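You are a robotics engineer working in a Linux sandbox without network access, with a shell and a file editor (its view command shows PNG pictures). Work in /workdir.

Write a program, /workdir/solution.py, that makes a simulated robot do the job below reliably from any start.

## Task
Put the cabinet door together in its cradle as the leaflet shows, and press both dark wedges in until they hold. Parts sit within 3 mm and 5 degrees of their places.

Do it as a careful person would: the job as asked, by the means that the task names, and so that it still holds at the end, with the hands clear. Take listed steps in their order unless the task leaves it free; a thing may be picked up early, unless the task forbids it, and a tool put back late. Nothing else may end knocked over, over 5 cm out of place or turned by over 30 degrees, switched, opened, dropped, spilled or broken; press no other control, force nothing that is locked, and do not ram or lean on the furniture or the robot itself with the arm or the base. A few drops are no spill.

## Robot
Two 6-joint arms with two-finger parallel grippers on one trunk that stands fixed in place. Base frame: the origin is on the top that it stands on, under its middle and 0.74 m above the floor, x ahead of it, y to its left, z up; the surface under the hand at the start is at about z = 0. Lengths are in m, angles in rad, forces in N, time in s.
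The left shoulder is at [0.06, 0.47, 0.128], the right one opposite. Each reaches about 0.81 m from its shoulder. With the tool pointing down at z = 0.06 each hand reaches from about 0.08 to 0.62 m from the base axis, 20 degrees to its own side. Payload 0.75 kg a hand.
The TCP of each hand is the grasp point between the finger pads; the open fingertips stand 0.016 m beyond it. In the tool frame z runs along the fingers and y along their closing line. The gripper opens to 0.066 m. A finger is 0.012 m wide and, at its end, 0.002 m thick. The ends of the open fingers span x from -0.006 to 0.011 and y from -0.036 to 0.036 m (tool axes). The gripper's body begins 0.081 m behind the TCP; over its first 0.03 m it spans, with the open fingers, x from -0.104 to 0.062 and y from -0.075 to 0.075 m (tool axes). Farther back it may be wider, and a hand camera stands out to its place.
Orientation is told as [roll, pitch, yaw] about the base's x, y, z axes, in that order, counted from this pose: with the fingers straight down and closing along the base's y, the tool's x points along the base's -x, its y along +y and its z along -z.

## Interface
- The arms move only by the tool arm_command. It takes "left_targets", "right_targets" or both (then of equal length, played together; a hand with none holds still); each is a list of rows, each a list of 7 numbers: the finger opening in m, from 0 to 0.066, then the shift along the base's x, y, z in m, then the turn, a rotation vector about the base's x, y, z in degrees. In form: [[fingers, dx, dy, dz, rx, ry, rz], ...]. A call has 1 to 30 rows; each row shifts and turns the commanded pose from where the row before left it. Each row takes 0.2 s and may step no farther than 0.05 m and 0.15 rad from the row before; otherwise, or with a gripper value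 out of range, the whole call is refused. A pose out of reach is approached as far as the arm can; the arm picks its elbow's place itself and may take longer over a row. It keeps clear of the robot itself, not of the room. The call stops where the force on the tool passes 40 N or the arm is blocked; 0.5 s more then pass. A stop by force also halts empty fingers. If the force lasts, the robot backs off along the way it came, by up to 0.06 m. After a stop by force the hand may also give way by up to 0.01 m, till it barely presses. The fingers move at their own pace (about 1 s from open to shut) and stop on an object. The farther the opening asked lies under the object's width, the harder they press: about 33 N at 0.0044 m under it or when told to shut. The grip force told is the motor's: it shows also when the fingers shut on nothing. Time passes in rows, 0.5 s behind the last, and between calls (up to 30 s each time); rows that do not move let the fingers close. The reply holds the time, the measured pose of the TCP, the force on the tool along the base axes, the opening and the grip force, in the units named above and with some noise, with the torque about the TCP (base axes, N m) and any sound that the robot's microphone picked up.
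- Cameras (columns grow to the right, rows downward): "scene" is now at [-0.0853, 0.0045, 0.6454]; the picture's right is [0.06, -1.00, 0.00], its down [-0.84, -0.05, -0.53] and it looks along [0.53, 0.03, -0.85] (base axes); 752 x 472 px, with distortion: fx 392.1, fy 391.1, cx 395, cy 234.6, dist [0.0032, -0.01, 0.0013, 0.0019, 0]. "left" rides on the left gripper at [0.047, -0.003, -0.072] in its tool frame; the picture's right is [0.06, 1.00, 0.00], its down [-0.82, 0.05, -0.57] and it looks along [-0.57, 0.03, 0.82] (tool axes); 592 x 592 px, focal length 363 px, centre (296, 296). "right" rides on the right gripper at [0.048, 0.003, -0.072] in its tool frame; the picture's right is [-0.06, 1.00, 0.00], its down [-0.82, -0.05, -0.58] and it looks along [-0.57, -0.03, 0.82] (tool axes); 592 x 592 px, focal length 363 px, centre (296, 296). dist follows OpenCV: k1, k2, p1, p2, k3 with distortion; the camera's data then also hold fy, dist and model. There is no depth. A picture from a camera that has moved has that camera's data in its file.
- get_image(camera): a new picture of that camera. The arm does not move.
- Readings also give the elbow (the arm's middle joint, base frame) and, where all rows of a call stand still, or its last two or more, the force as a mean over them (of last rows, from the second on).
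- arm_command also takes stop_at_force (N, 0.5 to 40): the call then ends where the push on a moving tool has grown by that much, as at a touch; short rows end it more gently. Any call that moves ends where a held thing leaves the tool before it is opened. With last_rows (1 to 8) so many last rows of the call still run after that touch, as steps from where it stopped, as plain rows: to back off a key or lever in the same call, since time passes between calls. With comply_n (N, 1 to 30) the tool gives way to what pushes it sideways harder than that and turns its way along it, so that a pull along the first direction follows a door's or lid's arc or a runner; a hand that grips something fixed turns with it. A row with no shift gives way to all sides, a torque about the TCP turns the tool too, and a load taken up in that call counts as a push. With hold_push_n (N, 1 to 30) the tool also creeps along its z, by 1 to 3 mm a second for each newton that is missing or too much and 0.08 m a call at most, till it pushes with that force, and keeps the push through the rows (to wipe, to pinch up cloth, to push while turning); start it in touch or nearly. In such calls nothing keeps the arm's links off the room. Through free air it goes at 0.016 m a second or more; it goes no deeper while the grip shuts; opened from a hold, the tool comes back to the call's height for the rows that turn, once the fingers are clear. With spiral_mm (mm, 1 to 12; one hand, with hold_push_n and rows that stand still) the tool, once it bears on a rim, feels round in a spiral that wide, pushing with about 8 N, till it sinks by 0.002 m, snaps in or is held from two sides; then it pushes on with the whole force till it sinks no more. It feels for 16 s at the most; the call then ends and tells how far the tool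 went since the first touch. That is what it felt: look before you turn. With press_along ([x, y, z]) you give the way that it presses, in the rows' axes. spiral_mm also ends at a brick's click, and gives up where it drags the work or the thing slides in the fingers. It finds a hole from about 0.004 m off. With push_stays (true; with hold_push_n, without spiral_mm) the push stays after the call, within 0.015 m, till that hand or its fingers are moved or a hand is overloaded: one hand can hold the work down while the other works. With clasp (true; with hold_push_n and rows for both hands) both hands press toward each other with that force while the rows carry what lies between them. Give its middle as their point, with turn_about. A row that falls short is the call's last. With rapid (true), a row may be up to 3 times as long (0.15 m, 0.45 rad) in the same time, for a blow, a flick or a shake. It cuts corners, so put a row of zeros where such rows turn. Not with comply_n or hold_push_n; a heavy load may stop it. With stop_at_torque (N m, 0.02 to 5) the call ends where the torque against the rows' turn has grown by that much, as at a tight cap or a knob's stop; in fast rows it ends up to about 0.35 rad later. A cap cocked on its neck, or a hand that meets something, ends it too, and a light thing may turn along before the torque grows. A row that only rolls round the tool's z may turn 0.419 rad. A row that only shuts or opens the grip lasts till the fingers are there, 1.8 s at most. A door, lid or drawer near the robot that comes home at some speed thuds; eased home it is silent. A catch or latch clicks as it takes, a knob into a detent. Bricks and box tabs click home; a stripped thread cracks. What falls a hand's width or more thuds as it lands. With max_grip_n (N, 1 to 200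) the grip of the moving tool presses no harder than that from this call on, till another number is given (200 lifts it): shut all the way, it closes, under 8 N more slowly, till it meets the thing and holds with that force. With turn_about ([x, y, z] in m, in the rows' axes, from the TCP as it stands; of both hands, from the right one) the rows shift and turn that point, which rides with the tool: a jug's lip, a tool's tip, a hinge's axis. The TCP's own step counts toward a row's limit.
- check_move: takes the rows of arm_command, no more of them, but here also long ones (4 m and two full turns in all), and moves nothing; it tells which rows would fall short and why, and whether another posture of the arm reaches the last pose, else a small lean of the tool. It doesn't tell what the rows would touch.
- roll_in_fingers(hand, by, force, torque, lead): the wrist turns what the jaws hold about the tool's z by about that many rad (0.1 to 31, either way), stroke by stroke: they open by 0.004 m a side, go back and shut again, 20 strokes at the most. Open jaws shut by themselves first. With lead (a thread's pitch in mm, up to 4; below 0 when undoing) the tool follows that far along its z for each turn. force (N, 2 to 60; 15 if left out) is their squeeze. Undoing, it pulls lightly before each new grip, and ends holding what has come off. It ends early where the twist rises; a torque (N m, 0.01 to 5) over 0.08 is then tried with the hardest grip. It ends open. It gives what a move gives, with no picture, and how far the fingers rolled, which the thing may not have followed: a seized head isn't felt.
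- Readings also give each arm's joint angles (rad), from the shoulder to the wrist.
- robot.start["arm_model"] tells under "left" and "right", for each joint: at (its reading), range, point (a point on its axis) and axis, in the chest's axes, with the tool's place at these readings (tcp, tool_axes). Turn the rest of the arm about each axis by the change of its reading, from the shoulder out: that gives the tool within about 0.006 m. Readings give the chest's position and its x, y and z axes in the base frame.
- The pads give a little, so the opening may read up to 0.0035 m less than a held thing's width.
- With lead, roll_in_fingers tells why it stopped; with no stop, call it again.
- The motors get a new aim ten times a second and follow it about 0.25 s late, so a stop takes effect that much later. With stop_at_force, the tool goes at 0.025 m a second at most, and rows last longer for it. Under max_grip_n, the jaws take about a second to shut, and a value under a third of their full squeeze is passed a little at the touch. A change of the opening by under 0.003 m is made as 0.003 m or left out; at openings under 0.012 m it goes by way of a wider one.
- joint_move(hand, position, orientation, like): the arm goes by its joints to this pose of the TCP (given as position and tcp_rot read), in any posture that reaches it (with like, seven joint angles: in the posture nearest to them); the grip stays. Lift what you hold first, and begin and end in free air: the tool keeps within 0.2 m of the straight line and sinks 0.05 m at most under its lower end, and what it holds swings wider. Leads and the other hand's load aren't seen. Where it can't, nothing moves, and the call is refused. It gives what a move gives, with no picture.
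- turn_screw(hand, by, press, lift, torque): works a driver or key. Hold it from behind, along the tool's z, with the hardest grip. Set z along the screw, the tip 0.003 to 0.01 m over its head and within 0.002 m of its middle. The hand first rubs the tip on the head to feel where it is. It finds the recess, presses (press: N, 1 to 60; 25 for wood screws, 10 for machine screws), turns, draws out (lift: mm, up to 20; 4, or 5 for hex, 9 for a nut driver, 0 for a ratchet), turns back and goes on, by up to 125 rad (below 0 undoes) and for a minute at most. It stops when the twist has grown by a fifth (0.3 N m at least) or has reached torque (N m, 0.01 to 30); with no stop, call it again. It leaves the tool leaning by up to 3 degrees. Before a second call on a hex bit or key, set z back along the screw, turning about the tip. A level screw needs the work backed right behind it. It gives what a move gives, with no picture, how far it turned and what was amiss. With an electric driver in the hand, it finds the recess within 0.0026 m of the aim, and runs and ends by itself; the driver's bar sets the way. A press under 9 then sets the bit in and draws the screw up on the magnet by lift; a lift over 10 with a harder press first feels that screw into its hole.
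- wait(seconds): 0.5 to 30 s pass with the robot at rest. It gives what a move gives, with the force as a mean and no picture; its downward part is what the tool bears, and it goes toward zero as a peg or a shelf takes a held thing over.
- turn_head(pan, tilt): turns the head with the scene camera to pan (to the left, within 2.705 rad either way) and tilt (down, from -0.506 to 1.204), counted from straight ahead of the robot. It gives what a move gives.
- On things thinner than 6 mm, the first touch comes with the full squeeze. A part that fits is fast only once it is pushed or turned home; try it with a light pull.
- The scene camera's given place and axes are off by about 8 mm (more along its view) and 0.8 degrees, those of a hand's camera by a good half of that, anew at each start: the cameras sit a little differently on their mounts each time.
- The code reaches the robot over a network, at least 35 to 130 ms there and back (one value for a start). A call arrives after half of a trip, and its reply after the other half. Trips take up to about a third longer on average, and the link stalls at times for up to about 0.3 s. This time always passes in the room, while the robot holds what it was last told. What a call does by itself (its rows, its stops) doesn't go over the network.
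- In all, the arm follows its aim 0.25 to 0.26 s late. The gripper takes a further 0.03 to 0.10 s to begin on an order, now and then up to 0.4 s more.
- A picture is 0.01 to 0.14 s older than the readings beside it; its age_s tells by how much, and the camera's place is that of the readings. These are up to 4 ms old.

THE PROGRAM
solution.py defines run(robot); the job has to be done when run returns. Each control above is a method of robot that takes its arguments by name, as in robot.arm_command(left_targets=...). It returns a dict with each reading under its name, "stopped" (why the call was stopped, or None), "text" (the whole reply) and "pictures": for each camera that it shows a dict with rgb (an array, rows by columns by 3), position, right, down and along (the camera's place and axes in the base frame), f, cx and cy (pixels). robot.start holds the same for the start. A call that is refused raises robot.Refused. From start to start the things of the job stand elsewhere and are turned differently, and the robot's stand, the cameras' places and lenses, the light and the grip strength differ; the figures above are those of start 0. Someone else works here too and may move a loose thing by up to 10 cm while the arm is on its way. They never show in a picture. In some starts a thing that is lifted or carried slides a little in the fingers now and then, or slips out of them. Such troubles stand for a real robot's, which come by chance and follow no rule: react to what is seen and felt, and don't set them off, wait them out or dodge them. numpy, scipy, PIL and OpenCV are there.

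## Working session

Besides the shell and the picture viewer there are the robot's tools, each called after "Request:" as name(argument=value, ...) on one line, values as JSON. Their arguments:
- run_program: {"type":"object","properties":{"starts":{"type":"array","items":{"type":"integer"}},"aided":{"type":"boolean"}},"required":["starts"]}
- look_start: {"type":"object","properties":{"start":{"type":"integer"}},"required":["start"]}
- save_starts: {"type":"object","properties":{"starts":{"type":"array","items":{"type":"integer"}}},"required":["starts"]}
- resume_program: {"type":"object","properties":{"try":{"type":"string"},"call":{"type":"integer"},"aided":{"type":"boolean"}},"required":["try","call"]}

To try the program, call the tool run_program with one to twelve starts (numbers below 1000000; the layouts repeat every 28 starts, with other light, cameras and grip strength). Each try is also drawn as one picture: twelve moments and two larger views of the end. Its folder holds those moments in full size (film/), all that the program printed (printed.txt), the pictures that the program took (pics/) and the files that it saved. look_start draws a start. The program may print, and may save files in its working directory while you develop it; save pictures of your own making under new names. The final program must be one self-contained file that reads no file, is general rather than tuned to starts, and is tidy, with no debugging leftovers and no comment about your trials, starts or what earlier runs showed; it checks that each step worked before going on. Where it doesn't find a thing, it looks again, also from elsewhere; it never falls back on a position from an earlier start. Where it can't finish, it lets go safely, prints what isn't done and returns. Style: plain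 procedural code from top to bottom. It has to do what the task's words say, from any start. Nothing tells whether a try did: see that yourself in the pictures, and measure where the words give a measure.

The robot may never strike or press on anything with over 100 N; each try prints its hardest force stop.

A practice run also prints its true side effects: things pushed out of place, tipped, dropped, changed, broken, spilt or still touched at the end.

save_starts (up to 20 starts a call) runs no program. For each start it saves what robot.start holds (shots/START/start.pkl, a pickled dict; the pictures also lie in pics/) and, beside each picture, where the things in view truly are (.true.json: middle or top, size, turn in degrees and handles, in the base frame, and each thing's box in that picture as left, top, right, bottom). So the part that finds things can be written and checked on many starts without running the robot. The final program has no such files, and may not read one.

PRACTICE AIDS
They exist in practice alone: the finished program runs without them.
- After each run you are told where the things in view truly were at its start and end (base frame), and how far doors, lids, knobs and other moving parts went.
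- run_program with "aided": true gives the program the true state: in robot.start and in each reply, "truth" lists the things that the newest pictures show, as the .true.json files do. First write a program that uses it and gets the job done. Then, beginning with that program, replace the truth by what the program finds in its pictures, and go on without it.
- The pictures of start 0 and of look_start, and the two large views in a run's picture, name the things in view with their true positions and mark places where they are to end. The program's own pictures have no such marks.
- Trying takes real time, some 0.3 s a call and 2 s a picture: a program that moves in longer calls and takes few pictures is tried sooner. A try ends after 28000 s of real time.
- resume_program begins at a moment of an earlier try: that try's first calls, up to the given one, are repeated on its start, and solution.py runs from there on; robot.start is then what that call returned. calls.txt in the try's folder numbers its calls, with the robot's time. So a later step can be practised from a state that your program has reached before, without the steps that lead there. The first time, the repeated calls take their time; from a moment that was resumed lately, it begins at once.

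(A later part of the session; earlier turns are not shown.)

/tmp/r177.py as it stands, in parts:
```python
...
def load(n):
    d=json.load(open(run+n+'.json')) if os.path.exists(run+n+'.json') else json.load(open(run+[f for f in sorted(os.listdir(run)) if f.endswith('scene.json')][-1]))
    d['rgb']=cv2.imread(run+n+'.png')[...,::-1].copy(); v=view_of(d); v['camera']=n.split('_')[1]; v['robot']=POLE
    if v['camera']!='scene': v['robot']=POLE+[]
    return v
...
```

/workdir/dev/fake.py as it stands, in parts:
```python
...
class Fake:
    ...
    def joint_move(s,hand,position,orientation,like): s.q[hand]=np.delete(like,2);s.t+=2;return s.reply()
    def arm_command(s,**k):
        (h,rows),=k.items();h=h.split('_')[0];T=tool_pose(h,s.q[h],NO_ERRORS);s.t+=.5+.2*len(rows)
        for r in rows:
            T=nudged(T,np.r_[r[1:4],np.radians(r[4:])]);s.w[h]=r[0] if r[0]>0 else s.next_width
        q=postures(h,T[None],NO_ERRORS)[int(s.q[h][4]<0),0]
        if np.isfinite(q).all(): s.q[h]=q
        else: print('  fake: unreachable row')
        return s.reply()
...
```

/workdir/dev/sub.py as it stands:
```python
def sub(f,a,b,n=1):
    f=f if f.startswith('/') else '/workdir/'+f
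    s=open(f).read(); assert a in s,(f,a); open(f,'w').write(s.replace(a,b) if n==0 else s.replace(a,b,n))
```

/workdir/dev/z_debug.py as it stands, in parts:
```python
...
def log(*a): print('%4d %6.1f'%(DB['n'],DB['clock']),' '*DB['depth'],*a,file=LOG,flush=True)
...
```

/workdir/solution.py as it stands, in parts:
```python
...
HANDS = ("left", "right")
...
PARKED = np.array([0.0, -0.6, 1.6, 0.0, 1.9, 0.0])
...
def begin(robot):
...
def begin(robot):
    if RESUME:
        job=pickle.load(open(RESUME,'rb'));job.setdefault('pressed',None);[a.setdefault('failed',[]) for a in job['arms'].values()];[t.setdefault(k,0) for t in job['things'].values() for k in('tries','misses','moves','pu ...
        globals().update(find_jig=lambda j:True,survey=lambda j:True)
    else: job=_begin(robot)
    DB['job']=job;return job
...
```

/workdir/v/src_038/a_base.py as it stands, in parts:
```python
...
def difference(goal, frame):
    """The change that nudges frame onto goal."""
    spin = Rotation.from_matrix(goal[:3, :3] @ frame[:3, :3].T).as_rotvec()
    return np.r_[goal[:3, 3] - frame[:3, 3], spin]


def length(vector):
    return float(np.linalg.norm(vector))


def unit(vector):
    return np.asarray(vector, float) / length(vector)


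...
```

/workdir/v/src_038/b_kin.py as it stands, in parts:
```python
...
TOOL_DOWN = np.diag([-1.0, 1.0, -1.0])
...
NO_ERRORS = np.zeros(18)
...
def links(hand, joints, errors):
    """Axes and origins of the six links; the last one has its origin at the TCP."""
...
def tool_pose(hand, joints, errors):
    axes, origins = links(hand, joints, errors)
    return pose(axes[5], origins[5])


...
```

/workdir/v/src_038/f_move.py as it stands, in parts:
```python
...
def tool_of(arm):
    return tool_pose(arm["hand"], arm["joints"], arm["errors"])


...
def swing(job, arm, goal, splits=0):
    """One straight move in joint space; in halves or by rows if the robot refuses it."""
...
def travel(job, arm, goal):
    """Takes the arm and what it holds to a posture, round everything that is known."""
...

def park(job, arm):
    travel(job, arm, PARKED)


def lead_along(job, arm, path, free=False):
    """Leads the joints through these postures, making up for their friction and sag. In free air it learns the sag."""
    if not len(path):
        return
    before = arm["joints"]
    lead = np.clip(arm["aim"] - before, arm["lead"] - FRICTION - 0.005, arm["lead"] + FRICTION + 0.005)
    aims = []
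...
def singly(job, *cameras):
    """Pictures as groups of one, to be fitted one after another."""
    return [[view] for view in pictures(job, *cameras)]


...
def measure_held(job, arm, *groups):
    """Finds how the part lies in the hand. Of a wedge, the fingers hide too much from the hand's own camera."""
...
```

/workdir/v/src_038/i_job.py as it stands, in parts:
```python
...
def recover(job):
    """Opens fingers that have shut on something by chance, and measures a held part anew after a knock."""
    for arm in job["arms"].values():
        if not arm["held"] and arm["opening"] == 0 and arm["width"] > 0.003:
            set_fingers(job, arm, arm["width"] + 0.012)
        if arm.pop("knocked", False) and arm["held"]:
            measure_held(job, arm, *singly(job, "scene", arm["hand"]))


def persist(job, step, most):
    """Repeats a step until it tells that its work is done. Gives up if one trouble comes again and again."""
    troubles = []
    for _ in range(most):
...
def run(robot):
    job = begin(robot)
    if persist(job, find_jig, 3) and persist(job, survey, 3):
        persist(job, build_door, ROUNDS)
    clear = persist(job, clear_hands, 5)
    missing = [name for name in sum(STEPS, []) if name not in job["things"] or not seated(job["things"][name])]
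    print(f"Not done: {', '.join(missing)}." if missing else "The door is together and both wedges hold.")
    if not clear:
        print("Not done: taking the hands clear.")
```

```bash
cd /workdir && cat dev/z_debug.py
```

```text
# ================= debug layer =================
import pickle,time,traceback,sys,warnings
np.set_printoptions(precision=2,suppress=True,linewidth=220)
LOG=open('log.txt','w');DB={'n':0,'clock':0,'depth':0,'views':[],'calls':[],'job':None,'t0':time.time(),'truth':None}
def log(*a): print('%4d %6.1f'%(DB['n'],DB['clock']),' '*DB['depth'],*a,file=LOG,flush=True)
def mm(d): return '[%s|%s]'%(' '.join('%.1f'%x for x in d[:3]*1000),' '.join('%.1f'%x for x in np.degrees(d[3:])))
class Wrap:
    def __init__(s,r): s.r=r;s.start=r.start;s.Refused=r.Refused
    def __getattr__(s,k):
        def f(**a):
            DB['n']+=1
            try: rep=getattr(s.r,k)(**a)
            except s.Refused as e: DB['n']-=1;log('REFUSED',k,str(e)[:200]);raise
            DB['clock']=rep.get('clock',DB['clock'])
            if rep.get('truth'): DB['truth']=rep['truth']
            if k!='get_image':
                DB['calls'].append((DB['n'],k,a,{x:y for x,y in rep.items() if x not in('pictures','text','truth')},{h:(m['aim'].copy(),m['lead'].copy()) for h,m in DB['job']['arms'].items()} if DB['job'] else None))
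                if rep['stopped']: log('STOPPED',k,rep['stopped'])
                t=[l for l in rep['text'].split('\n') if any(w in l.lower() for w in ('sound','heard','click','thud','short'))]
                if t: log('TEXT',' '.join(t)[:200])
            return rep
        return f
def traced(name,show=lambda *a,**k:'',after=None,check=False):
    f=globals()[name]
    def g(*a,**k):
        if check: checkpoint(name)
        log(name,show(*a,**k));DB['depth']+=1
        try:
            r=f(*a,**k)
            if after: log('->',after(r,*a,**k))
            return r
        except RuntimeError as e: raise
        finally: DB['depth']-=1
    globals()[name]=g
def checkpoint(name):
    job=DB['job'];pickle.dump({k:v for k,v in job.items() if k!='robot'},open('ck_%04d.pkl'%DB['n'],'wb'));dump()
def dump(): pickle.dump({'views':DB['views'],'calls':DB['calls']},open('log.pkl','wb'))
NAME={id(s):k for k,s in SHAPES.items()}
_fit_camera,_snap,_fit_body,_begin,_run=fit_camera,snap,fit_body,begin,run
def fit_camera(view,fixed,others,start,doubt,rng):
    r=_fit_camera(view,fixed,others,start,doubt,rng);DB['cam']='s%.2f n%d %s'%(r['support'],r['count'],mm(difference(r['pose'],start)));return r
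def snap(job,camera):
    DB['cam']='';v=_snap(job,camera);v['n']=DB['n'];log('snap',camera,DB['cam'],'' if v.get('fitted') else 'UNFIT')
    DB['views'].append({**{k:x for k,x in v.items() if k not in('image','robot')},'camera':camera,'robot':[(NAME[id(s)],T) for s,T in v['robot']],'things':{k:dict(t) for k,t in job['things'].items()}});return v
def fit_body(views,shape,others,start,doubt,rng):
    r=_fit_body(views,shape,others,start,doubt,rng);DB.setdefault('fits',[]).append((views[0].get('n'),r['support'],r['worth'],r['count']));return r
_refit=refit
def refit(job,name,groups,doubt):
    DB['fits']=[];t=job['things'][name];b=t['pose'];r=_refit(job,name,groups,doubt);views=sum(groups,[])
    log('refit',name,r,' '.join('%d:s%.2f w%.2f n%d'%max([f for f in DB['fits'] if f[0]==g[0]['n']],key=lambda f:f[1]+f[2]) for g in groups if g),'moved',mm(difference(t['pose'],b)),('seat '+mm(difference(inverse(t['seat'])@t['pose'],pose()))) if 'seat' in t else t['pose'][:3,3]*1000)
    for v in DB['views'][-4:]:
        if v['n'] in [u['n'] for u in views]: v['things'][name]=dict(t)
    return r
def begin(robot):
    if RESUME:
        job=pickle.load(open(RESUME,'rb'));job.setdefault('pressed',None);[a.setdefault('failed',[]) for a in job['arms'].values()];[t.setdefault(k,0) for t in job['things'].values() for k in('tries','misses','moves','pushes','puts','fast','tumbled')];job['robot']=robot;DB['n']=int(RESUME[-8:-4])
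        globals().update(find_jig=lambda j:True,survey=lambda j:True)
    else: job=_begin(robot)
    DB['job']=job;return job
def desc(g): return 'cl%s ap%s pin%s'%('xyz'[np.abs(g[:3,1]).argmax()],np.round(g[:3,2],1),np.round(apply(g,PINCH)*1000).astype(int))
traced('find_jig',after=lambda r,job:job['jig'][:2,3]*1000);traced('survey',after=lambda r,job:[a['errors']*1000 for a in job['arms'].values()])
traced('find',lambda v,s,*a:NAME[id(s)],lambda r,*a:r and 'score %.2f s%.2f w%.2f n%d %s'%(r['score'],r['support'],r['worth'],r['count'],r['pose'][:3,3]*1000))
traced('take_one',lambda job,n,**k:n);traced('deliver');traced('set_down')
traced('pick',lambda job,n,p:'%s %s %s cost %.1f'%(n,p['arm']['hand'],desc(p['grasp']),p['cost']))
traced('hand_over',lambda job,g,p:'to %s %s'%(p['arm']['hand'],desc(p['grasp'])))
traced('close_on',after=lambda r,job,n,p:'width %.4f'%p['arm']['width'])
traced('put',lambda job,a,p:'%s %s seat %s cost %.1f'%(a['held'],a['hand'],p['seat'][:3,3]*1000,p['cost']))
traced('push_home',lambda job,n:n);traced('lower');traced('check_placed')
traced('groove_contrast',after=lambda r,*a:r)
traced('settle',after=lambda r,*a,**k:'%.1f'%(r*1000))
_steer,_press=steer,press
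def steer(job,arm,goal,*a,**k):
    b=difference(goal,tool_of(arm));_steer(job,arm,goal,*a,**k);log('steer',arm['hand'][0],mm(b),'miss',mm(difference(tool_of(arm),goal)),'F',arm['force'].round(0))
_edge=edge_toward
def edge_toward(job,arm,goal,pts,*a):
    e=lambda:((apply(tool_of(arm),pts)-apply(goal,pts))*1000).round(1).tolist();b=e();r=_edge(job,arm,goal,pts,*a)
    if r: log('edge',b,'->',e(),'F',arm['force'].round(0))
    return r
traced('wiggle',lambda j,a,t,h,r:'%.1f'%(h*1000),lambda r,j,a,t,*x:height_of(t)*1000)
def press(job,arm,p,f):
    b=tool_of(arm);_press(job,arm,p,f);log('press [%.0f]'%f,'moved',mm(difference(tool_of(arm),b)),'F',arm['force'].round(0),'off',((apply(tool_of(arm),FINGERTIP)-apply(p,FINGERTIP))*1000).round(1))
_build=build_door
class Done(Exception): pass
def build_door(job):
    checkpoint('fit')
    if STOP_AFTER and seated(job['things'][STOP_AFTER]): raise Done
    try: return _build(job)
    except RuntimeError as e:
        DB['troubles']=DB.get('troubles',0)+1;log('TROUBLE',e)
        if DB['troubles']>TROUBLES: print('stop:',e);raise Done
        raise
def truth_near(T):
    t=min(DB['truth'] or [],key=lambda t:length(t['centre']-T[:3,3]),default=None)
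    return t and 'truth %s %s tilt %.0f yaw %.0f'%(t['name'],np.round((t['centre']-T[:3,3])*1000,1),t['tilt'],t['yaw'])
traced('find',lambda *a:'',lambda r,*a:r and truth_near(r['pose']))
traced('feel_down',after=lambda r,job,arm,*a:apply(tool_of(arm),FINGERTIP)*1000)
traced('recall',lambda job,n,v:n,lambda r,job,n,v:r and job['things'][n]['state'])
traced('drag',lambda job,n:n);traced('scoop',lambda job,n,p:'%s %s %s cost %.1f open %.3f'%(n,p['arm']['hand'],desc(p['grasp']),p['cost'],p['opening']),lambda r,job,n,p:p['arm']['width'])
def drop_now(job):
    arm=[a for a in job['arms'].values() if a['held']][0];log('TEST DROP');arm['opening']=.066
    try: send(job,arm,[arm['aim']])
    except RuntimeError: pass
    n=arm['held']
    if n: arm['held']=None;job['things'][n].update(state='lost',tumbled=True)
    raise RuntimeError('test drop')
_pick=pick
def pick(job,name,plan):
    _pick(job,name,plan)
    if name in DROP:
        d=DROP.pop(name);arm=plan['arm']
        steer(job,arm,shift(z=d[2])@tool_of(arm));steer(job,arm,shift(*d[:2])@tool_of(arm)@turn(x=d[3]));drop_now(job)
import os
START=int(os.getcwd().split('start')[-1]) if 'start' in os.getcwd() else 0
if RANDOM:
    _r=np.random.default_rng(START);PLAN={n:(_r.uniform(2,11) if _r.random()<.85 else _r.uniform(11,30)) for n in _r.choice(sum(STEPS,[]),min(RANDOM,8),replace=False,p=np.array([1,1,1,2,2,3,2,2])/14)}
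    if RANDOM==9: PLAN={n:_r.uniform(2,11) for n in STEPS[3]}
    log('PLAN',PLAN);_close,_swing,_send=close_on,swing,send
    def close_on(job,name,plan):
        _close(job,name,plan)
        if name in PLAN: DB['drop']=(name,DB['clock']+PLAN.pop(name)-.5)
    def due(arm,ahead): return arm['held'] and DB.get('drop') and DB['drop'][0]==arm['held'] and DB['clock']+ahead>=DB['drop'][1]
    def swing(job,arm,goal,splits=0):
        if due(arm,3):
            DB['drop']=None;_swing(job,arm,arm['joints']+_r.uniform(.1,1)*(goal-arm['joints']));drop_now(job)
        return _swing(job,arm,goal,splits)
    def send(job,arm,aims):
        if due(arm,0): DB['drop']=None;drop_now(job)
        return _send(job,arm,aims)
if START in WRONG:
    RACKS.update({1:{'panel rack':(-0.1,-0.42)},2:{'wedge block':(-.1,.25)},3:{'panel rack':(0.2,0.3),'wedge block':(-.1,.25),'rail rack':(0.2,-.35)}}[WRONG[START]]);JIG.update(RACKS)
traced('plan_tweeze',lambda j,n:n,lambda r,*a:r and 'w%.0f o%.0f cost %.1f'%(r['width']*1000,r['opening']*1000,r['cost']))
traced('pass_rim',lambda j,a,w,r:r,lambda r,*a:r)
traced('comes_free',after=lambda r,*a:r)
if START in DEAF:
    _call=call
    def call(job,control,**a):
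        p=job['pressed']
        if p and p is job['things'].get(DEAF[START]): job['pressed']=None
        return _call(job,control,**a)
def run(robot):
    try: _run(Wrap(robot))
    except Done: pass
    except Exception: traceback.print_exc(file=LOG);print(traceback.format_exc()[-600:])
    checkpoint('end');log('end');print('calls',DB['n'],'clock %.0f real %.0f cpu %.0f'%(DB['clock'],time.time()-DB['t0'],time.process_time()))
```

```bash
cd /workdir && sed -n 1,45p runs/038_start218/log.txt | cut -c1-220; sed -n 1,60p runs/038_start218/calls.txt | cut -c1-200
```

```text
   0    0.0  find_jig 
   6    7.8  find_jig 
  16   19.1   snap scene  UNFIT
  16   19.1   -> [313.08 -78.45]
  16   19.1  survey 
  18   22.3   snap scene s0.87 n220 [0.0 -0.0 0.0|-0.0 0.0 0.0] 
  22   26.9   snap left s0.80 n393 [0.6 -6.1 2.5|-1.7 0.3 -3.5] 
  27   33.3   snap left s0.65 n307 [8.3 1.9 -2.1|1.2 0.6 0.8] 
  31   37.7   snap left s0.83 n356 [4.6 4.0 1.5|-0.6 0.3 0.1] 
  37   46.2   snap left s0.77 n323 [-0.3 0.4 0.3|-0.0 -0.1 -0.0] 
  40   49.2   snap left s0.73 n388 [1.0 0.2 0.2|-0.1 0.1 -0.1] 
  43   52.1   snap left s0.85 n384 [-0.2 -0.2 0.3|-0.0 -0.1 -0.0] 
  48   59.0   snap right s0.86 n486 [-6.2 -6.6 0.4|-2.1 -0.5 -1.8] 
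  52   64.1   snap right s0.89 n408 [-4.3 -0.0 0.3|0.1 0.0 1.0] 
  55   67.2   snap right s0.83 n348 [-3.2 2.0 -0.4|-0.0 0.1 0.2] 
  61   74.5   snap right s0.90 n300 [-0.4 -0.4 -0.6|0.2 -0.0 0.2] 
  65   81.2   snap right s0.89 n371 [-0.8 0.1 0.2|-0.1 -0.1 0.0] 
  68   84.0   snap right s0.88 n429 [0.2 0.5 0.1|-0.0 0.0 0.0] 
  69   86.2   recall leaflet
  69   86.2    -> False
  69   86.2   find 
  69   86.2    find leaflet
  69   86.2     -> score 0.65 s0.27 w0.47 n56 [692.41 -95.18  -8.97]
  69   86.2    -> None
  73   92.8   snap right s0.83 n15 [-0.2 0.1 0.2|0.0 0.0 0.0] UNFIT
  75   96.1   recall leaflet
  75   96.1    -> False
  75   96.1   find 
  75   96.1    find leaflet
  75   96.1     -> score 0.70 s0.92 w0.63 n57 [674.85 -84.08  -2.08]
  75   96.1    -> None
  75   96.1   recall upper stile
  75   96.1    -> False
  75   96.1   find 
  75   96.1    find upper stile
  75   96.1     -> score 1.17 s0.93 w0.74 n247 [ 471.5  -118.49   22.24]
  75   96.1    -> None
  75   96.1   recall rail 1
  75   96.1    -> False
  75   96.1   find 
  75   96.1    find rail
  75   96.1     -> score 1.01 s0.86 w0.64 n277 [128.29 309.16   9.92]
  75   96.1    -> None
  75   96.1   recall rail 2
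  75   96.1    -> False
1 1.6 s joint_move
2 2.6 s joint_move
3 4.1 s joint_move
4 5.2 s joint_move
5 6.5 s joint_move
6 7.8 s joint_move
7 8.9 s joint_move
8 10.0 s joint_move
9 11.5 s joint_move
10 12.6 s joint_move
11 14.0 s joint_move
12 15.5 s joint_move
13 17.0 s joint_move
14 18.1 s turn_head
15 19.1 s wait
16 19.2 s get_image
17 22.3 s wait
18 22.3 s get_image
19 24.3 s joint_move
20 25.9 s joint_move
21 26.9 s wait
22 27.0 s get_image
23 28.3 s joint_move
24 30.3 s joint_move
25 32.2 s joint_move
26 33.3 s wait
27 33.5 s get_image
28 35.2 s joint_move
29 36.6 s joint_move
30 37.7 s wait
31 37.7 s get_image
32 39.0 s joint_move
33 41.0 s joint_move
34 43.1 s joint_move
35 45.2 s joint_move
36 46.2 s wait
37 46.3 s get_image
38 48.1 s joint_move
39 49.2 s wait
40 49.2 s get_image
41 51.0 s joint_move
42 52.1 s wait
43 52.1 s get_image
44 53.9 s joint_move
45 55.6 s joint_move
46 58.0 s joint_move
47 59.0 s wait
48 59.0 s get_image
49 61.2 s joint_move
50 63.0 s joint_move
51 64.1 s wait
52 64.1 s get_image
53 66.2 s joint_move
54 67.2 s wait
55 67.3 s get_image
56 68.5 s joint_move
57 70.2 s joint_move
58 71.8 s joint_move
59 73.5 s joint_move
60 74.5 s wait
```

```bash
cd /workdir && python - <<'E'
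import pickle,numpy as np
np.set_printoptions(precision=3,suppress=True,linewidth=200)
L=pickle.load(open('runs/038_start218/log.pkl','rb'))
s=pickle.load(open('shots/22/start.pkl','rb'))
print(s['left_joint angles'],s['left_position'],s['right_joint angles'])
for n,k,a,rep,st in L['calls'][:14]:
    print(n,k,a.get('hand'),np.round(a.get('like',[]),3),'->',np.array(rep['left_joint angles']),np.array(rep['left_position']),np.array(rep['left_contact_force']), np.round(a.get('position',[]),3))
E
```

```text
[-0.003, -0.063, 0.0, 1.545, 0.0, 1.679, -0.005] [0.3956, 0.4714, 0.2583] [0.456, -0.084, 0.0, 1.543, 0.0, 1.698, 0.454]
1 joint_move left [ 1.116  0.158  0.     0.892 -0.     1.798  1.108] -> [1.119 0.653 0.    0.033 0.    2.201 1.107] [0.265 0.047 0.369] [ 0.8 -1.4 -0.2] [0.246 0.089 0.373]
2 joint_move right [ 0.649 -0.396  0.     1.358 -0.003  1.882  0.644] -> [1.119 0.653 0.    0.031 0.    2.201 1.107] [0.265 0.047 0.37 ] [ 0.7 -1.1  0.2] [ 0.255 -0.323  0.409]
3 joint_move left [1.119 0.557 0.    0.025 0.    2.117 1.107] -> [1.122 0.576 0.    0.049 0.    2.115 1.107] [0.263 0.05  0.407] [-0.9  0.2 -1.8] [0.261 0.056 0.421]
4 joint_move left [ 1.048  0.56   0.     0.309 -0.091  1.928  0.952] -> [ 1.047  0.665  0.     0.115 -0.086  2.03   0.944] [0.327 0.038 0.352] [ 0.2 -0.1 -0.4] [0.328 0.04  0.357]
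5 joint_move left [ 0.698  0.228  0.     0.603 -0.058  1.985  0.629] -> [ 0.721  0.562  0.     0.033 -0.079  2.215  0.628] [0.401 0.186 0.41 ] [ 1.1 -0.5 -0.7] [0.382 0.214 0.42 ]
6 joint_move left [ 0.349 -0.189  0.     1.098 -0.029  1.942  0.315] -> [ 0.714  0.557  0.     0.031 -0.079  2.215  0.618] [0.401 0.19  0.413] [ 0.7 -1.1 -0.3] [0.34  0.374 0.427]
7 joint_move left [ 0.715 -0.231  0.     0.893 -0.079  1.821  0.618] -> [ 0.695  0.248  0.     0.031 -0.106  2.213  0.548] [0.327 0.269 0.534] [ 1.2 -0.9  0.8] [0.293 0.288 0.513]
8 joint_move right [ 0.642 -0.69   0.     1.361  0.003  1.881  0.641] -> [ 0.695  0.248  0.     0.03  -0.106  2.213  0.548] [0.327 0.269 0.534] [2.2 0.  1.1] [ 0.182 -0.378  0.467]
9 joint_move left [ 0.695  0.183  0.     0.026 -0.106  2.115  0.548] -> [ 0.7    0.192  0.     0.031 -0.106  2.122  0.553] [0.32  0.275 0.564] [ 0.  -1.8  1.5] [0.318 0.279 0.569]
10 joint_move left [0.85  0.281 0.    0.326 0.092 1.892 0.351] -> [0.848 0.307 0.    0.284 0.086 1.916 0.36 ] [0.334 0.135 0.485] [-0.4  0.   0.6] [0.331 0.135 0.486]
11 joint_move left [ 0.424 -0.157  0.     0.935  0.043  1.906  0.18 ] -> [ 0.426 -0.138  0.     0.932  0.045  1.911  0.185] [0.344 0.332 0.463] [ 1.7 -1.5  3.2] [0.34  0.335 0.468]
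12 joint_move left [ 0.    -0.606  0.     1.592  0.     1.898  0.   ] -> [ 0.007 -0.595  0.     1.588 -0.002  1.904  0.003] [0.241 0.469 0.38 ] [0.5 0.7 2.8] [0.239 0.47  0.381]
13 joint_move right [ 0.    -0.606  0.     1.592  0.     1.898  0.   ] -> [ 0.007 -0.597  0.     1.59  -0.002  1.902  0.003] [0.241 0.469 0.379] [ 1.  -1.2  1.9] [ 0.239 -0.47   0.381]
14 turn_head None [] -> [ 0.007 -0.597  0.     1.592 -0.002  1.902  0.003] [0.241 0.469 0.379] [ 1.6 -0.3  1.4] []
```

Request:
save_starts(starts=[218])

```text
shots/218: start.pkl, pics/000_scene.true.json, pics/000_right.true.json, pics/000_left.true.json
```

```bash
cd /workdir && python - <<'E'
import pickle,numpy as np,glob
np.set_printoptions(precision=3,suppress=True,linewidth=200)
s=pickle.load(open('shots/218/start.pkl','rb'))
print(s['left_joint angles'],s['left_position'],s['right_joint angles'])
print(s['arm_model']['left'] if isinstance(s['arm_model']['left'],dict) else None)
r=[]
for f in glob.glob('shots/*/start.pkl'):
    s=pickle.load(open(f,'rb'))
    for h in('left','right'): r.append((s[h+'_joint angles'][3],f,h,s[h+'_joint angles'],s[h+'_position']))
for x in sorted(r)[:12]: print(x)
E
grep -l "did not get to" runs/*/printed.txt
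```

```text
[1.117, 0.869, 0.0, 0.182, 0.0, 2.122, 1.108] [0.289, 0.0014, 0.2257] [0.649, -0.087, 0.0, 1.365, 0.0, 1.883, 0.644]
{'at': [1.11631, 0.869, 0.0, 0.18082, 0.00087, 2.12232, 1.10863], 'range': [[-3.05433, 3.05433], [-1.81514, 1.22173], [0.0, 0.0], [0.03491, 3.10669], [-3.05433, 3.05433], [-1.8326, 2.19911], [-3.05433, 3.05433]], 'point': [[0.06, 0.47, -0.048], [0.06, 0.47, 0.0], [0.06, 0.47, 0.0], [0.1775, 0.2296, 0.1482], [0.2536, 0.0738, 0.2478], [0.2917, -0.0042, 0.2976], [0.2902, -0.0013, 0.1929]], 'axis': [[0.0, 0.0, -1.0], [0.8985, 0.439, 0.0], [0.0, 0.0, 0.0], [0.8985, 0.439, 0.0], [-0.3808, 0.7792, -0.4978], [0.8987, 0.4387, -0.0007], [0.014, -0.0271, 0.9995]], 'slides': [False, False, False, False, False, False, False], 'tcp': [0.289, 0.0013, 0.0979], 'tool_axes': [[-0.9999, 0.0071, 0.0134], [0.0074, 0.9996, 0.027], [-0.0132, 0.0271, -0.9995]]}
(0.182, 'shots/218/start.pkl', 'left', [1.117, 0.869, 0.0, 0.182, 0.0, 2.122, 1.108], [0.289, 0.0014, 0.2257])
(0.253, 'shots/6/start.pkl', 'left', [0.976, 0.819, 0.0, 0.253, 0.0, 2.096, 0.969], [0.3508, 0.0413, 0.2336])
(0.454, 'shots/21/start.pkl', 'left', [0.97, 0.714, 0.0, 0.454, 0.002, 1.998, 0.963], [0.3492, 0.047, 0.2338])
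(0.468, 'shots/10/start.pkl', 'left', [0.967, 0.696, 0.0, 0.468, 0.002, 2.002, 0.958], [0.3487, 0.0512, 0.2386])
(0.548, 'shots/35/start.pkl', 'left', [1.084, 0.581, 0.0, 0.548, 0.002, 2.037, 1.075], [0.2853, 0.045, 0.2747])
(0.632, 'shots/17/start.pkl', 'left', [1.1, 0.616, 0.0, 0.632, 0.002, 1.918, 1.091], [0.2872, 0.0228, 0.2341])
(0.634, 'shots/25/start.pkl', 'left', [0.956, 0.606, 0.0, 0.634, 0.0, 1.929, 0.951], [0.3472, 0.0632, 0.2389])
(0.679, 'shots/8/start.pkl', 'left', [1.084, 0.531, 0.0, 0.679, 0.0, 1.957, 1.077], [0.2845, 0.0469, 0.2634])
(0.702, 'shots/32/start.pkl', 'left', [1.096, 0.576, 0.0, 0.702, 0.0, 1.887, 1.087], [0.2864, 0.0286, 0.2345])
(0.709, 'shots/27/start.pkl', 'left', [0.955, 0.571, 0.0, 0.709, 0.002, 1.883, 0.944], [0.3463, 0.066, 0.2342])
(0.714, 'shots/23/start.pkl', 'left', [0.941, 0.522, 0.0, 0.714, 0.0, 1.927, 0.932], [0.3431, 0.082, 0.2572])
(0.721, 'shots/5/start.pkl', 'left', [1.093, 0.555, 0.0, 0.721, 0.002, 1.89, 1.086], [0.2857, 0.034, 0.2387])
runs/012_start1/printed.txt
runs/013_start6/printed.txt
runs/027_start154/printed.txt
runs/034_start180/printed.txt
runs/036_start209/printed.txt
runs/038_start218/printed.txt
```

```bash
cd /workdir && for r in 027_start154 034_start180 036_start209 013_start6; do echo == $r; cat runs/$r/printed.txt | head -5; grep -n "TROUBLE\|find_jig" runs/$r/log.txt | head -5; done; python - <<'E'
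import pickle,numpy as np,glob
np.set_printoptions(precision=3,suppress=True,linewidth=200)
for f in sorted(glob.glob('runs/0[123]*/log.pkl')):
    try: L=pickle.load(open(f,'rb'))
    except Exception: continue
    if not isinstance(L,dict) or 'calls' not in L: continue
    bad=[c[0] for c in L['calls'] if min(c[3].get('left_joint angles',[9]*7)[3],c[3].get('right_joint angles',[9]*7)[3])<0.4]
    if bad: print(f,bad[:20])
E
```

```text
== 027_start154
Trouble: test drop.
Trouble: the fingers did not get hold of the rail.
Trouble: the rail has shifted.
Trouble: the rail is not where it was.
Trouble: the fingers did not get hold of the rail.
2:   0    0.0  find_jig 
81:  84  123.8  TROUBLE test drop
105: 114  165.3  TROUBLE the fingers did not get hold of the rail
178: 194  265.8  TROUBLE the rail has shifted
185: 204  281.1  TROUBLE the rail is not where it was
== 034_start180
Trouble: the left arm did not get to its posture.
The door is together and both wedges hold.
calls 823 clock 945 real 1637 cpu 128
1:   0    0.0  find_jig 
191: 209  276.5  TROUBLE the left arm did not get to its posture
== 036_start209
Trouble: test drop.
Trouble: test drop.
Trouble: the right arm did not get to its posture.
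The door is together and both wedges hold.
calls 920 clock 966 real 1471 cpu 100
2:   0    0.0  find_jig 
561: 611  637.9  TROUBLE test drop
595: 649  683.9  TROUBLE test drop
745: 828  873.2  TROUBLE the right arm did not get to its posture
== 013_start6
Gave up: the left arm did not get to its posture. Not done: rails, panels, upper stile, wedges.
calls 11 clock 16 real 17 cpu 2
1:   0    0.0  find_jig 
runs/012_start13/log.pkl [157]
runs/013_start6/log.pkl [1, 2, 3, 4, 5, 6, 7, 8]
runs/025_start137/log.pkl [973, 1086]
runs/027_start154/log.pkl [777, 778, 779, 780, 781, 782, 783, 784, 785, 786, 787, 788, 789, 790, 791, 792, 793, 794, 795, 796]
runs/027_start165/log.pkl [656]
runs/038_start218/log.pkl [1, 2, 3, 4, 5, 6, 7, 8, 9, 10]
```

```bash
cd /workdir && cat > dev/e_flip.py <<'E'

np.set_printoptions(precision=3,suppress=True,linewidth=200)
def J(rep): return np.delete(rep['left_joint angles'],2)
def jm(robot,aim,like=True):
    tool=tool_pose('left',aim,NO_ERRORS);axes=tool[:3,:3]@TOOL_DOWN
    angles=np.arctan2([axes[2,1],-axes[2,0],axes[1,0]],[axes[2,2],length(axes[:2,0]),axes[0,0]])
    try: r=robot.joint_move(hand='left',position=tool[:3,3].tolist(),orientation=angles.tolist(),like=np.insert(aim,2,0).tolist())
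    except robot.Refused as e: print(' refused',str(e)[:100]);return None
    return J(r)
def rows(robot,path,**k):
    R=[]
    for a,b in zip(path,path[1:]):
        s=difference(tool_pose('left',b,NO_ERRORS),tool_pose('left',a,NO_ERRORS));R.append([.066,*s[:3].tolist(),*np.degrees(s[3:]).tolist()])
    return J(robot.arm_command(left_targets=R,**k))
def Q(e,w=0.7,s=0.3): return np.array([w,s-0.5*(e-.197),e,0,1.8-0.5*(e-.197),w])
def run(robot):
    q=J(robot.start);print(q)
    q=jm(robot,q+[0,-.3,-.08,0,-.1,0]);print('up',q)
    q=jm(robot,Q(.08));print('Q',q)
    def out(d,hold):
        axes,o=links('left',Q(.197),NO_ERRORS);u=unit(o[3]-o[0])
        return J(robot.arm_command(left_targets=[[.066,*(u*d).tolist(),0,0,0]]+[[.066,0,0,0,0,0,0]]*hold))
    S={'jm.197':lambda:[jm(robot,Q(.197)),jm(robot,Q(.6))],
       'jm.25':lambda:[jm(robot,Q(.25)),jm(robot,Q(.6))],
       'jm.33':lambda:[jm(robot,Q(.33)),jm(robot,Q(.6))],
       'jm.6':lambda:[jm(robot,Q(.6))],
       'out5':lambda:[jm(robot,Q(.197)),out(.005,2),jm(robot,Q(.6))],
       'out20':lambda:[jm(robot,Q(.197)),out(.02,2),jm(robot,Q(.6))],
       'out20in':lambda:[jm(robot,Q(.197)),out(.02,2),out(-.035,2)],
       'out40':lambda:[jm(robot,Q(.197)),out(.04,0),jm(robot,Q(.6))],
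       'rows':lambda:[rows(robot,[Q(e) for e in np.linspace(.08,.6,12)])],
       'in45':lambda:[out(-.045,2),out(-.045,2)]}
    for rep in range(3):
        for k,f in S.items():
            n=0
            while n<6:
                q=jm(robot,Q(.08)+[.1*(n%3),.07*(n%2),0,0,0,0])
                if q is not None and q[2]<.17: break
                jm(robot,Q(.25+.04*n));n+=1
            if n==6: print(k,'cannot flip',q)
            q=jm(robot,Q(.08))
            r=f();print(k,n,'from %.3f'%q[2],[None if x is None else round(float(x[2]),3) for x in r])
E
cat src/a_base.py src/b_kin.py dev/e_flip.py > solution.py
```

```text
(no output)
```

Request:
run_program(starts=[218], aided=true)

```text
start 218: the program ran to its end; ended at 137 s after 128 calls; force stops 0; side effects: none; picture: runs/040_start218/film.png
truly, at the start (base frame, m): upper stile middle [0.474, -0.108, 0.023], turned 117.0 degrees; end rail middle [0.125, 0.316, 0.01], turned 110.0 degrees; middle rail middle [0.533, 0.206, 0.01], turned -3.0 degrees; end rail middle [0.301, 0.127, 0.073], turned -179.0 degrees; raised panel middle [0.334, -0.4, 0.074], turned -90.0 degrees; raised panel middle [0.398, -0.4, 0.074], turned -90.0 degrees; dark wedge middle [0.25, -0.358, 0.028], turned -90.0 degrees; dark wedge middle [0.25, -0.402, 0.028], turned -90.0 degrees; lower stile middle [0.315, -0.07, 0.035], turned -90.0 degrees; door leaflet middle [0.684, -0.07, 0.133], turned -90.0 degrees
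truly, at the end (base frame, m): upper stile middle [0.474, -0.108, 0.023], turned 117.0 degrees; end rail middle [0.125, 0.316, 0.01], turned 110.0 degrees; middle rail middle [0.533, 0.206, 0.01], turned -3.0 degrees; end rail middle [0.301, 0.127, 0.073], turned -179.0 degrees; raised panel middle [0.334, -0.4, 0.074], turned -90.0 degrees; raised panel middle [0.398, -0.4, 0.074], turned -90.0 degrees; dark wedge middle [0.25, -0.358, 0.028], turned -90.0 degrees; dark wedge middle [0.25, -0.402, 0.028], turned -90.0 degrees; lower stile middle [0.315, -0.07, 0.035], turned -90.0 degrees
[1.117 0.869 0.182 0.    2.122 1.108]
up [1.121 0.586 0.129 0.002 2.016 1.107]
Q [ 0.703  0.38   0.07  -0.003  1.871  0.707]
jm.197 0 from 0.061 [0.094, 0.033]
jm.25 0 from 0.068 [0.126, 0.033]
jm.33 0 from 0.093 [0.077, 0.033]
jm.6 0 from 0.063 [0.033]
out5 0 from 0.075 [0.077, 0.077, 0.033]
out20 0 from 0.073 [0.122, 0.122, 0.033]
out20in 0 from 0.086 [0.124, 0.129, 0.033]
out40 0 from 0.063 [0.12, 0.12, 0.033]
rows 0 from 0.084 [0.033]
in45 0 from 0.075 [0.033, 0.072]
jm.197 0 from 0.129 [0.131, 0.033]
jm.25 0 from 0.115 [0.148, 0.033]
jm.33 0 from 0.131 [0.126, 0.033]
jm.6 0 from 0.106 [0.033]
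out5 0 from 0.108 [0.171, 0.173, 0.033]
out20 0 from 0.093 [0.145, 0.155, 0.033]
out20in 0 from 0.113 [0.143, 0.145, 0.033]
out40 0 from 0.119 [0.131, 0.131, 0.033]
rows 0 from 0.113 [0.031]
in45 0 from 0.140 [0.033, 0.033]
jm.197 0 from 0.147 [0.182, 0.033]
jm.25 0 from 0.140 [0.161, 0.033]
jm.33 0 from 0.120 [0.136, 0.033]
jm.6 0 from 0.112 [0.033]
out5 0 from 0.113 [0.145, 0.145, 0.033]
out20 0 from 0.138 [0.18, 0.18, 0.033]
out20in 0 from 0.134 [0.147, 0.147, 0.033]
out40 0 from 0.112 [0.145, 0.145, 0.033]
rows 0 from 0.117 [0.033]
in45 0 from 0.134 [0.038, 0.033]
```

```bash
cd /workdir && python - <<'E'
s=open('dev/e_flip.py').read()
i=s.index("def run(robot)")
s=s[:i]+'''def run(robot):
    q=J(robot.start);print(q)
    q=jm(robot,q+[0,-.3,-.08,0,-.1,0]);print('up',q)
    q=jm(robot,Q(.08));print('Q',q)
    def P(s,e,w,wa=.5): return np.array([wa,s,e,0,w,wa])
    S={'w e.2':[P(.2,.2,.7),P(.2,.2,2.0)],
       'w e.3':[P(.2,.2,.7),P(.2,.3,2.0)],
       'sw e.2':[P(-.1,.2,1.0),P(.5,.2,2.0)],
       'sw e.3':[P(-.1,.2,1.0),P(.5,.3,2.0)],
       'sw e.4':[P(-.1,.2,1.0),P(.5,.4,2.0)],
       's e.2':[P(-.2,.2,1.7),P(.6,.2,1.7)],
       'waist':[P(.3,.2,1.7,.9),P(.3,.3,1.7,0)],
       'rev':[P(.5,.2,2.0),P(-.1,.3,1.0)]}
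    for rep in range(3):
        for k,path in S.items():
            n=0
            while n<6:
                q=jm(robot,Q(.08))
                if q is not None and q[2]<.17: break
                for p in ([P(.5,.2,2.0),P(-.1,.2,1.0)] if n%2==0 else [P(-.1,.2,1.0),P(.5,.2,2.0)]): jm(robot,p)
                n+=1
            r=[jm(robot,p) for p in path+[Q(.6)]];print(k,n,'from %.3f'%q[2],[None if x is None else round(float(x[2]),3) for x in r])
'''
open('dev/e_flip.py','w').write(s)
E
cat src/a_base.py src/b_kin.py dev/e_flip.py > solution.py
```

```text
(no output)
```

Request:
run_program(starts=[218], aided=true)

```text
start 218: the program ran to its end; ended at 400 s after 270 calls; force stops 0; side effects: none; picture: runs/041_start218/film.png
truly, at the start (base frame, m): upper stile middle [0.474, -0.108, 0.023], turned 117.0 degrees; end rail middle [0.125, 0.316, 0.01], turned 110.0 degrees; middle rail middle [0.533, 0.206, 0.01], turned -3.0 degrees; end rail middle [0.301, 0.127, 0.073], turned -179.0 degrees; raised panel middle [0.334, -0.4, 0.074], turned -90.0 degrees; raised panel middle [0.398, -0.4, 0.074], turned -90.0 degrees; dark wedge middle [0.25, -0.358, 0.028], turned -90.0 degrees; dark wedge middle [0.25, -0.402, 0.028], turned -90.0 degrees; lower stile middle [0.315, -0.07, 0.035], turned -90.0 degrees; door leaflet middle [0.684, -0.07, 0.133], turned -90.0 degrees
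truly, at the end (base frame, m): upper stile middle [0.474, -0.108, 0.023], turned 117.0 degrees; end rail middle [0.125, 0.316, 0.01], turned 110.0 degrees; middle rail middle [0.533, 0.206, 0.01], turned -3.0 degrees; end rail middle [0.301, 0.127, 0.073], turned -179.0 degrees; raised panel middle [0.334, -0.4, 0.074], turned -90.0 degrees; raised panel middle [0.398, -0.4, 0.074], turned -90.0 degrees; dark wedge middle [0.25, -0.358, 0.028], turned -90.0 degrees; dark wedge middle [0.25, -0.402, 0.028], turned -90.0 degrees; lower stile middle [0.315, -0.07, 0.035], turned -90.0 degrees
[1.117 0.869 0.182 0.    2.122 1.108]
up [1.121 0.583 0.136 0.003 2.012 1.107]
Q [ 0.705  0.351  0.148 -0.005  1.834  0.709]
w e.2 0 from 0.126 [0.133, 0.271, 0.583]
w e.3 2 from 0.101 [0.166, 0.332, 0.592]
sw e.2 2 from 0.093 [0.155, 0.284, 0.59]
sw e.3 2 from 0.126 [0.166, 0.325, 0.585]
sw e.4 2 from 0.129 [0.15, 0.419, 0.576]
s e.2 4 from 0.115 [0.127, 0.269, 0.592]
waist 4 from 0.138 [0.175, 0.314, 0.583]
rev 2 from 0.113 [0.288, 0.127, 0.609]
w e.2 2 from 0.061 [0.178, 0.283, 0.576]
w e.3 2 from 0.126 [0.148, 0.305, 0.586]
sw e.2 2 from 0.115 [0.162, 0.274, 0.576]
sw e.3 2 from 0.099 [0.115, 0.307, 0.592]
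sw e.4 2 from 0.108 [0.147, 0.426, 0.583]
s e.2 2 from 0.126 [0.164, 0.339, 0.583]
waist 2 from 0.091 [0.15, 0.342, 0.606]
rev 6 from 0.330 [0.229, 0.131, 0.599]
w e.2 2 from 0.098 [0.154, 0.272, 0.606]
w e.3 6 from 0.279 [0.166, 0.281, 0.599]
sw e.2 4 from 0.070 [0.136, 0.251, 0.058]
sw e.3 0 from 0.063 [0.168, 0.307, 0.581]
sw e.4 2 from 0.070 [0.134, 0.408, 0.578]
s e.2 2 from 0.115 [0.176, 0.272, 0.585]
waist 2 from 0.091 [0.183, 0.271, 0.597]
rev 2 from 0.089 [0.278, 0.101, 0.59]
```

```bash
cd /workdir && python - <<'E'
import sys; sys.path.insert(0,'dev')
from sub import sub
sub('src/f_move.py','''def park(job, arm):
    travel(job, arm, PARKED)
''','''def park(job, arm):
    travel(job, arm, PARKED)


def bend_elbow(job, arm):
    """Brings back an elbow that is straight or bent the wrong way. It only gets over in a sweep at full stretch."""
    travel(job, arm, np.array([0.0, 0.05, 0.16, 0.0, 0.8, 0.0]))
    travel(job, arm, np.array([0.0, 0.45, 0.4, 0.0, 2.0, 0.0]))
    park(job, arm)
''')
sub('src/i_job.py','''    """Opens fingers that have shut on something by chance, and measures a held part anew after a knock."""''',
'''    """Opens fingers that have shut on something by chance, measures a held part after a knock, bends a stiff arm."""''')
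sub('src/i_job.py','''            measure_held(job, arm, *singly(job, "scene", arm["hand"]))


def persist''','''            measure_held(job, arm, *singly(job, "scene", arm["hand"]))
        if arm["joints"][2] < 0.35:
            bend_elbow(job, arm)


def persist''')
sub('src/i_job.py','persist(job, find_jig, 3) and persist(job, survey, 3)','persist(job, find_jig, 5) and persist(job, survey, 5)')
E
awk 'length>120' src/*.py
cat > dev/e_flip2.py <<'E'

np.set_printoptions(precision=3,suppress=True,linewidth=200)
def run(robot):
    job=begin(robot)
    def P(s,e,w,wa=.5): return np.array([wa,s,e,0,w,wa])
    rng=np.random.default_rng(1)
    _sw=swing
    def sw(job,arm,goal,splits=0):
        try: return _sw(job,arm,goal,splits)
        finally: T.append(round(float(arm['joints'][2]),2));Z.append(tool_of(arm)[2,3])
    globals()['swing']=sw
    for rep in range(14):
        T=[];Z=[]
        ok=persist(job,lambda j:True,5)
        print(ok,T,'minz %.2f'%min(Z,default=9),[a['joints'][2].round(2) for a in job['arms'].values()])
        arm=job['arms'][HANDS[rep%2]]
        for n in range(4):
            try:
                for p in (P(.5,.2,2.0),P(-.1,.2,1.0),P(0,.05,1.2)): swing(job,arm,p)
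            except RuntimeError: pass
            if arm['joints'][2]<.15: break
        try: swing(job,arm,np.array([rng.uniform(.9,1.1),rng.uniform(.6,.8),rng.uniform(.04,.15),0,2.1,1.0]))
        except RuntimeError: pass
        print('  flipped',arm['hand'],arm['joints'],tool_of(arm)[:3,3])
E
cat src/[a-z]_*.py dev/e_flip2.py > solution.py
```

```text
(no output)
```

Request:
run_program(starts=[218], aided=true)

```text
start 218: the program ran to its end; ended at 270 s after 170 calls; force stops 0; side effects: none; picture: runs/042_start218/film.png
truly, at the start (base frame, m): upper stile middle [0.474, -0.108, 0.023], turned 117.0 degrees; end rail middle [0.125, 0.316, 0.01], turned 110.0 degrees; middle rail middle [0.533, 0.206, 0.01], turned -3.0 degrees; end rail middle [0.301, 0.127, 0.073], turned -179.0 degrees; raised panel middle [0.334, -0.4, 0.074], turned -90.0 degrees; raised panel middle [0.398, -0.4, 0.074], turned -90.0 degrees; dark wedge middle [0.25, -0.358, 0.028], turned -90.0 degrees; dark wedge middle [0.25, -0.402, 0.028], turned -90.0 degrees; lower stile middle [0.315, -0.07, 0.035], turned -90.0 degrees; door leaflet middle [0.684, -0.07, 0.133], turned -90.0 degrees
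truly, at the end (base frame, m): upper stile middle [0.474, -0.108, 0.023], turned 117.0 degrees; end rail middle [0.125, 0.316, 0.01], turned 110.0 degrees; middle rail middle [0.533, 0.206, 0.01], turned -3.0 degrees; end rail middle [0.301, 0.127, 0.073], turned -179.0 degrees; raised panel middle [0.334, -0.4, 0.074], turned -90.0 degrees; raised panel middle [0.398, -0.4, 0.074], turned -90.0 degrees; dark wedge middle [0.25, -0.358, 0.028], turned -90.0 degrees; dark wedge middle [0.25, -0.402, 0.028], turned -90.0 degrees; lower stile middle [0.315, -0.07, 0.035], turned -90.0 degrees; door leaflet middle [0.684, -0.07, 0.133], turned -90.0 degrees
True [0.17, 0.18, 0.42, 0.99, 1.59] minz 0.38 [np.float64(1.59), np.float64(1.37)]
  flipped left [1.005 0.646 0.342 0.002 1.957 0.991] [0.337 0.032 0.301]
True [0.17, 0.19, 0.4, 0.98, 1.59] minz 0.38 [np.float64(1.59), np.float64(1.37)]
  flipped right [ 1.088  0.549  0.305 -0.     1.991  0.991] [ 0.288 -0.034  0.359]
True [0.21, 0.17, 0.38, 0.98, 1.59] minz 0.38 [np.float64(1.6), np.float64(1.59)]
  flipped left [1.066 0.568 0.318 0.    1.991 0.993] [0.3   0.035 0.346]
True [0.13, 0.15, 0.39, 0.98, 1.59] minz 0.37 [np.float64(1.59), np.float64(1.6)]
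  flipped right [ 0.904  0.662  0.262 -0.     2.015  0.991] [ 0.376 -0.068  0.313]
True [0.19, 0.12, 0.4, 1.0, 1.59] minz 0.38 [np.float64(1.6), np.float64(1.59)]
  flipped left [0.965 0.607 0.363 0.007 1.949 0.998] [0.351 0.048 0.315]
True [] minz 9.00 [np.float64(0.36), np.float64(1.59)]
  flipped right [ 0.99   0.49   0.344 -0.     1.962  0.995] [ 0.326 -0.066  0.378]
True [0.2, 0.13, 0.38, 0.97, 1.59, 0.17, 0.16, 0.41, 1.0, 1.59] minz 0.38 [np.float64(1.59), np.float64(1.59)]
  flipped left [0.94  0.558 0.326 0.003 1.997 0.995] [0.351 0.071 0.348]
True [0.15, 0.18, 0.43, 1.0, 1.59] minz 0.37 [np.float64(1.59), np.float64(1.6)]
  flipped right [0.952 0.619 0.288 0.005 2.022 0.997] [ 0.35  -0.061  0.327]
True [0.16, 0.13, 0.43, 1.0, 1.59] minz 0.38 [np.float64(1.6), np.float64(1.59)]
  flipped left [1.093 0.637 0.305 0.003 1.995 0.997] [0.294 0.017 0.314]
True [0.15, 0.16, 0.42, 0.99, 1.59] minz 0.37 [np.float64(1.59), np.float64(1.6)]
  flipped right [0.951 0.554 0.312 0.002 2.01  0.997] [ 0.344 -0.071  0.353]
True [0.14, 0.16, 0.37, 0.98, 1.59] minz 0.38 [np.float64(1.6), np.float64(1.59)]
  flipped left [1.    0.516 0.304 0.005 1.995 0.991] [0.321 0.063 0.375]
True [0.15, 0.16, 0.41, 0.98, 1.59] minz 0.38 [np.float64(1.59), np.float64(1.6)]
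  flipped right [1.054 0.652 0.271 0.002 2.034 0.997] [ 0.31  -0.03   0.315]
True [0.18, 0.14, 0.39, 0.98, 1.59] minz 0.38 [np.float64(1.6), np.float64(1.59)]
  flipped left [0.904 0.587 0.318 0.005 1.987 0.997] [0.369 0.075 0.336]
True [0.11, 0.14, 0.43, 0.99, 1.59] minz 0.38 [np.float64(1.59), np.float64(1.6)]
  flipped right [0.909 0.637 0.308 0.002 2.012 0.997] [ 0.371 -0.07   0.313]
```

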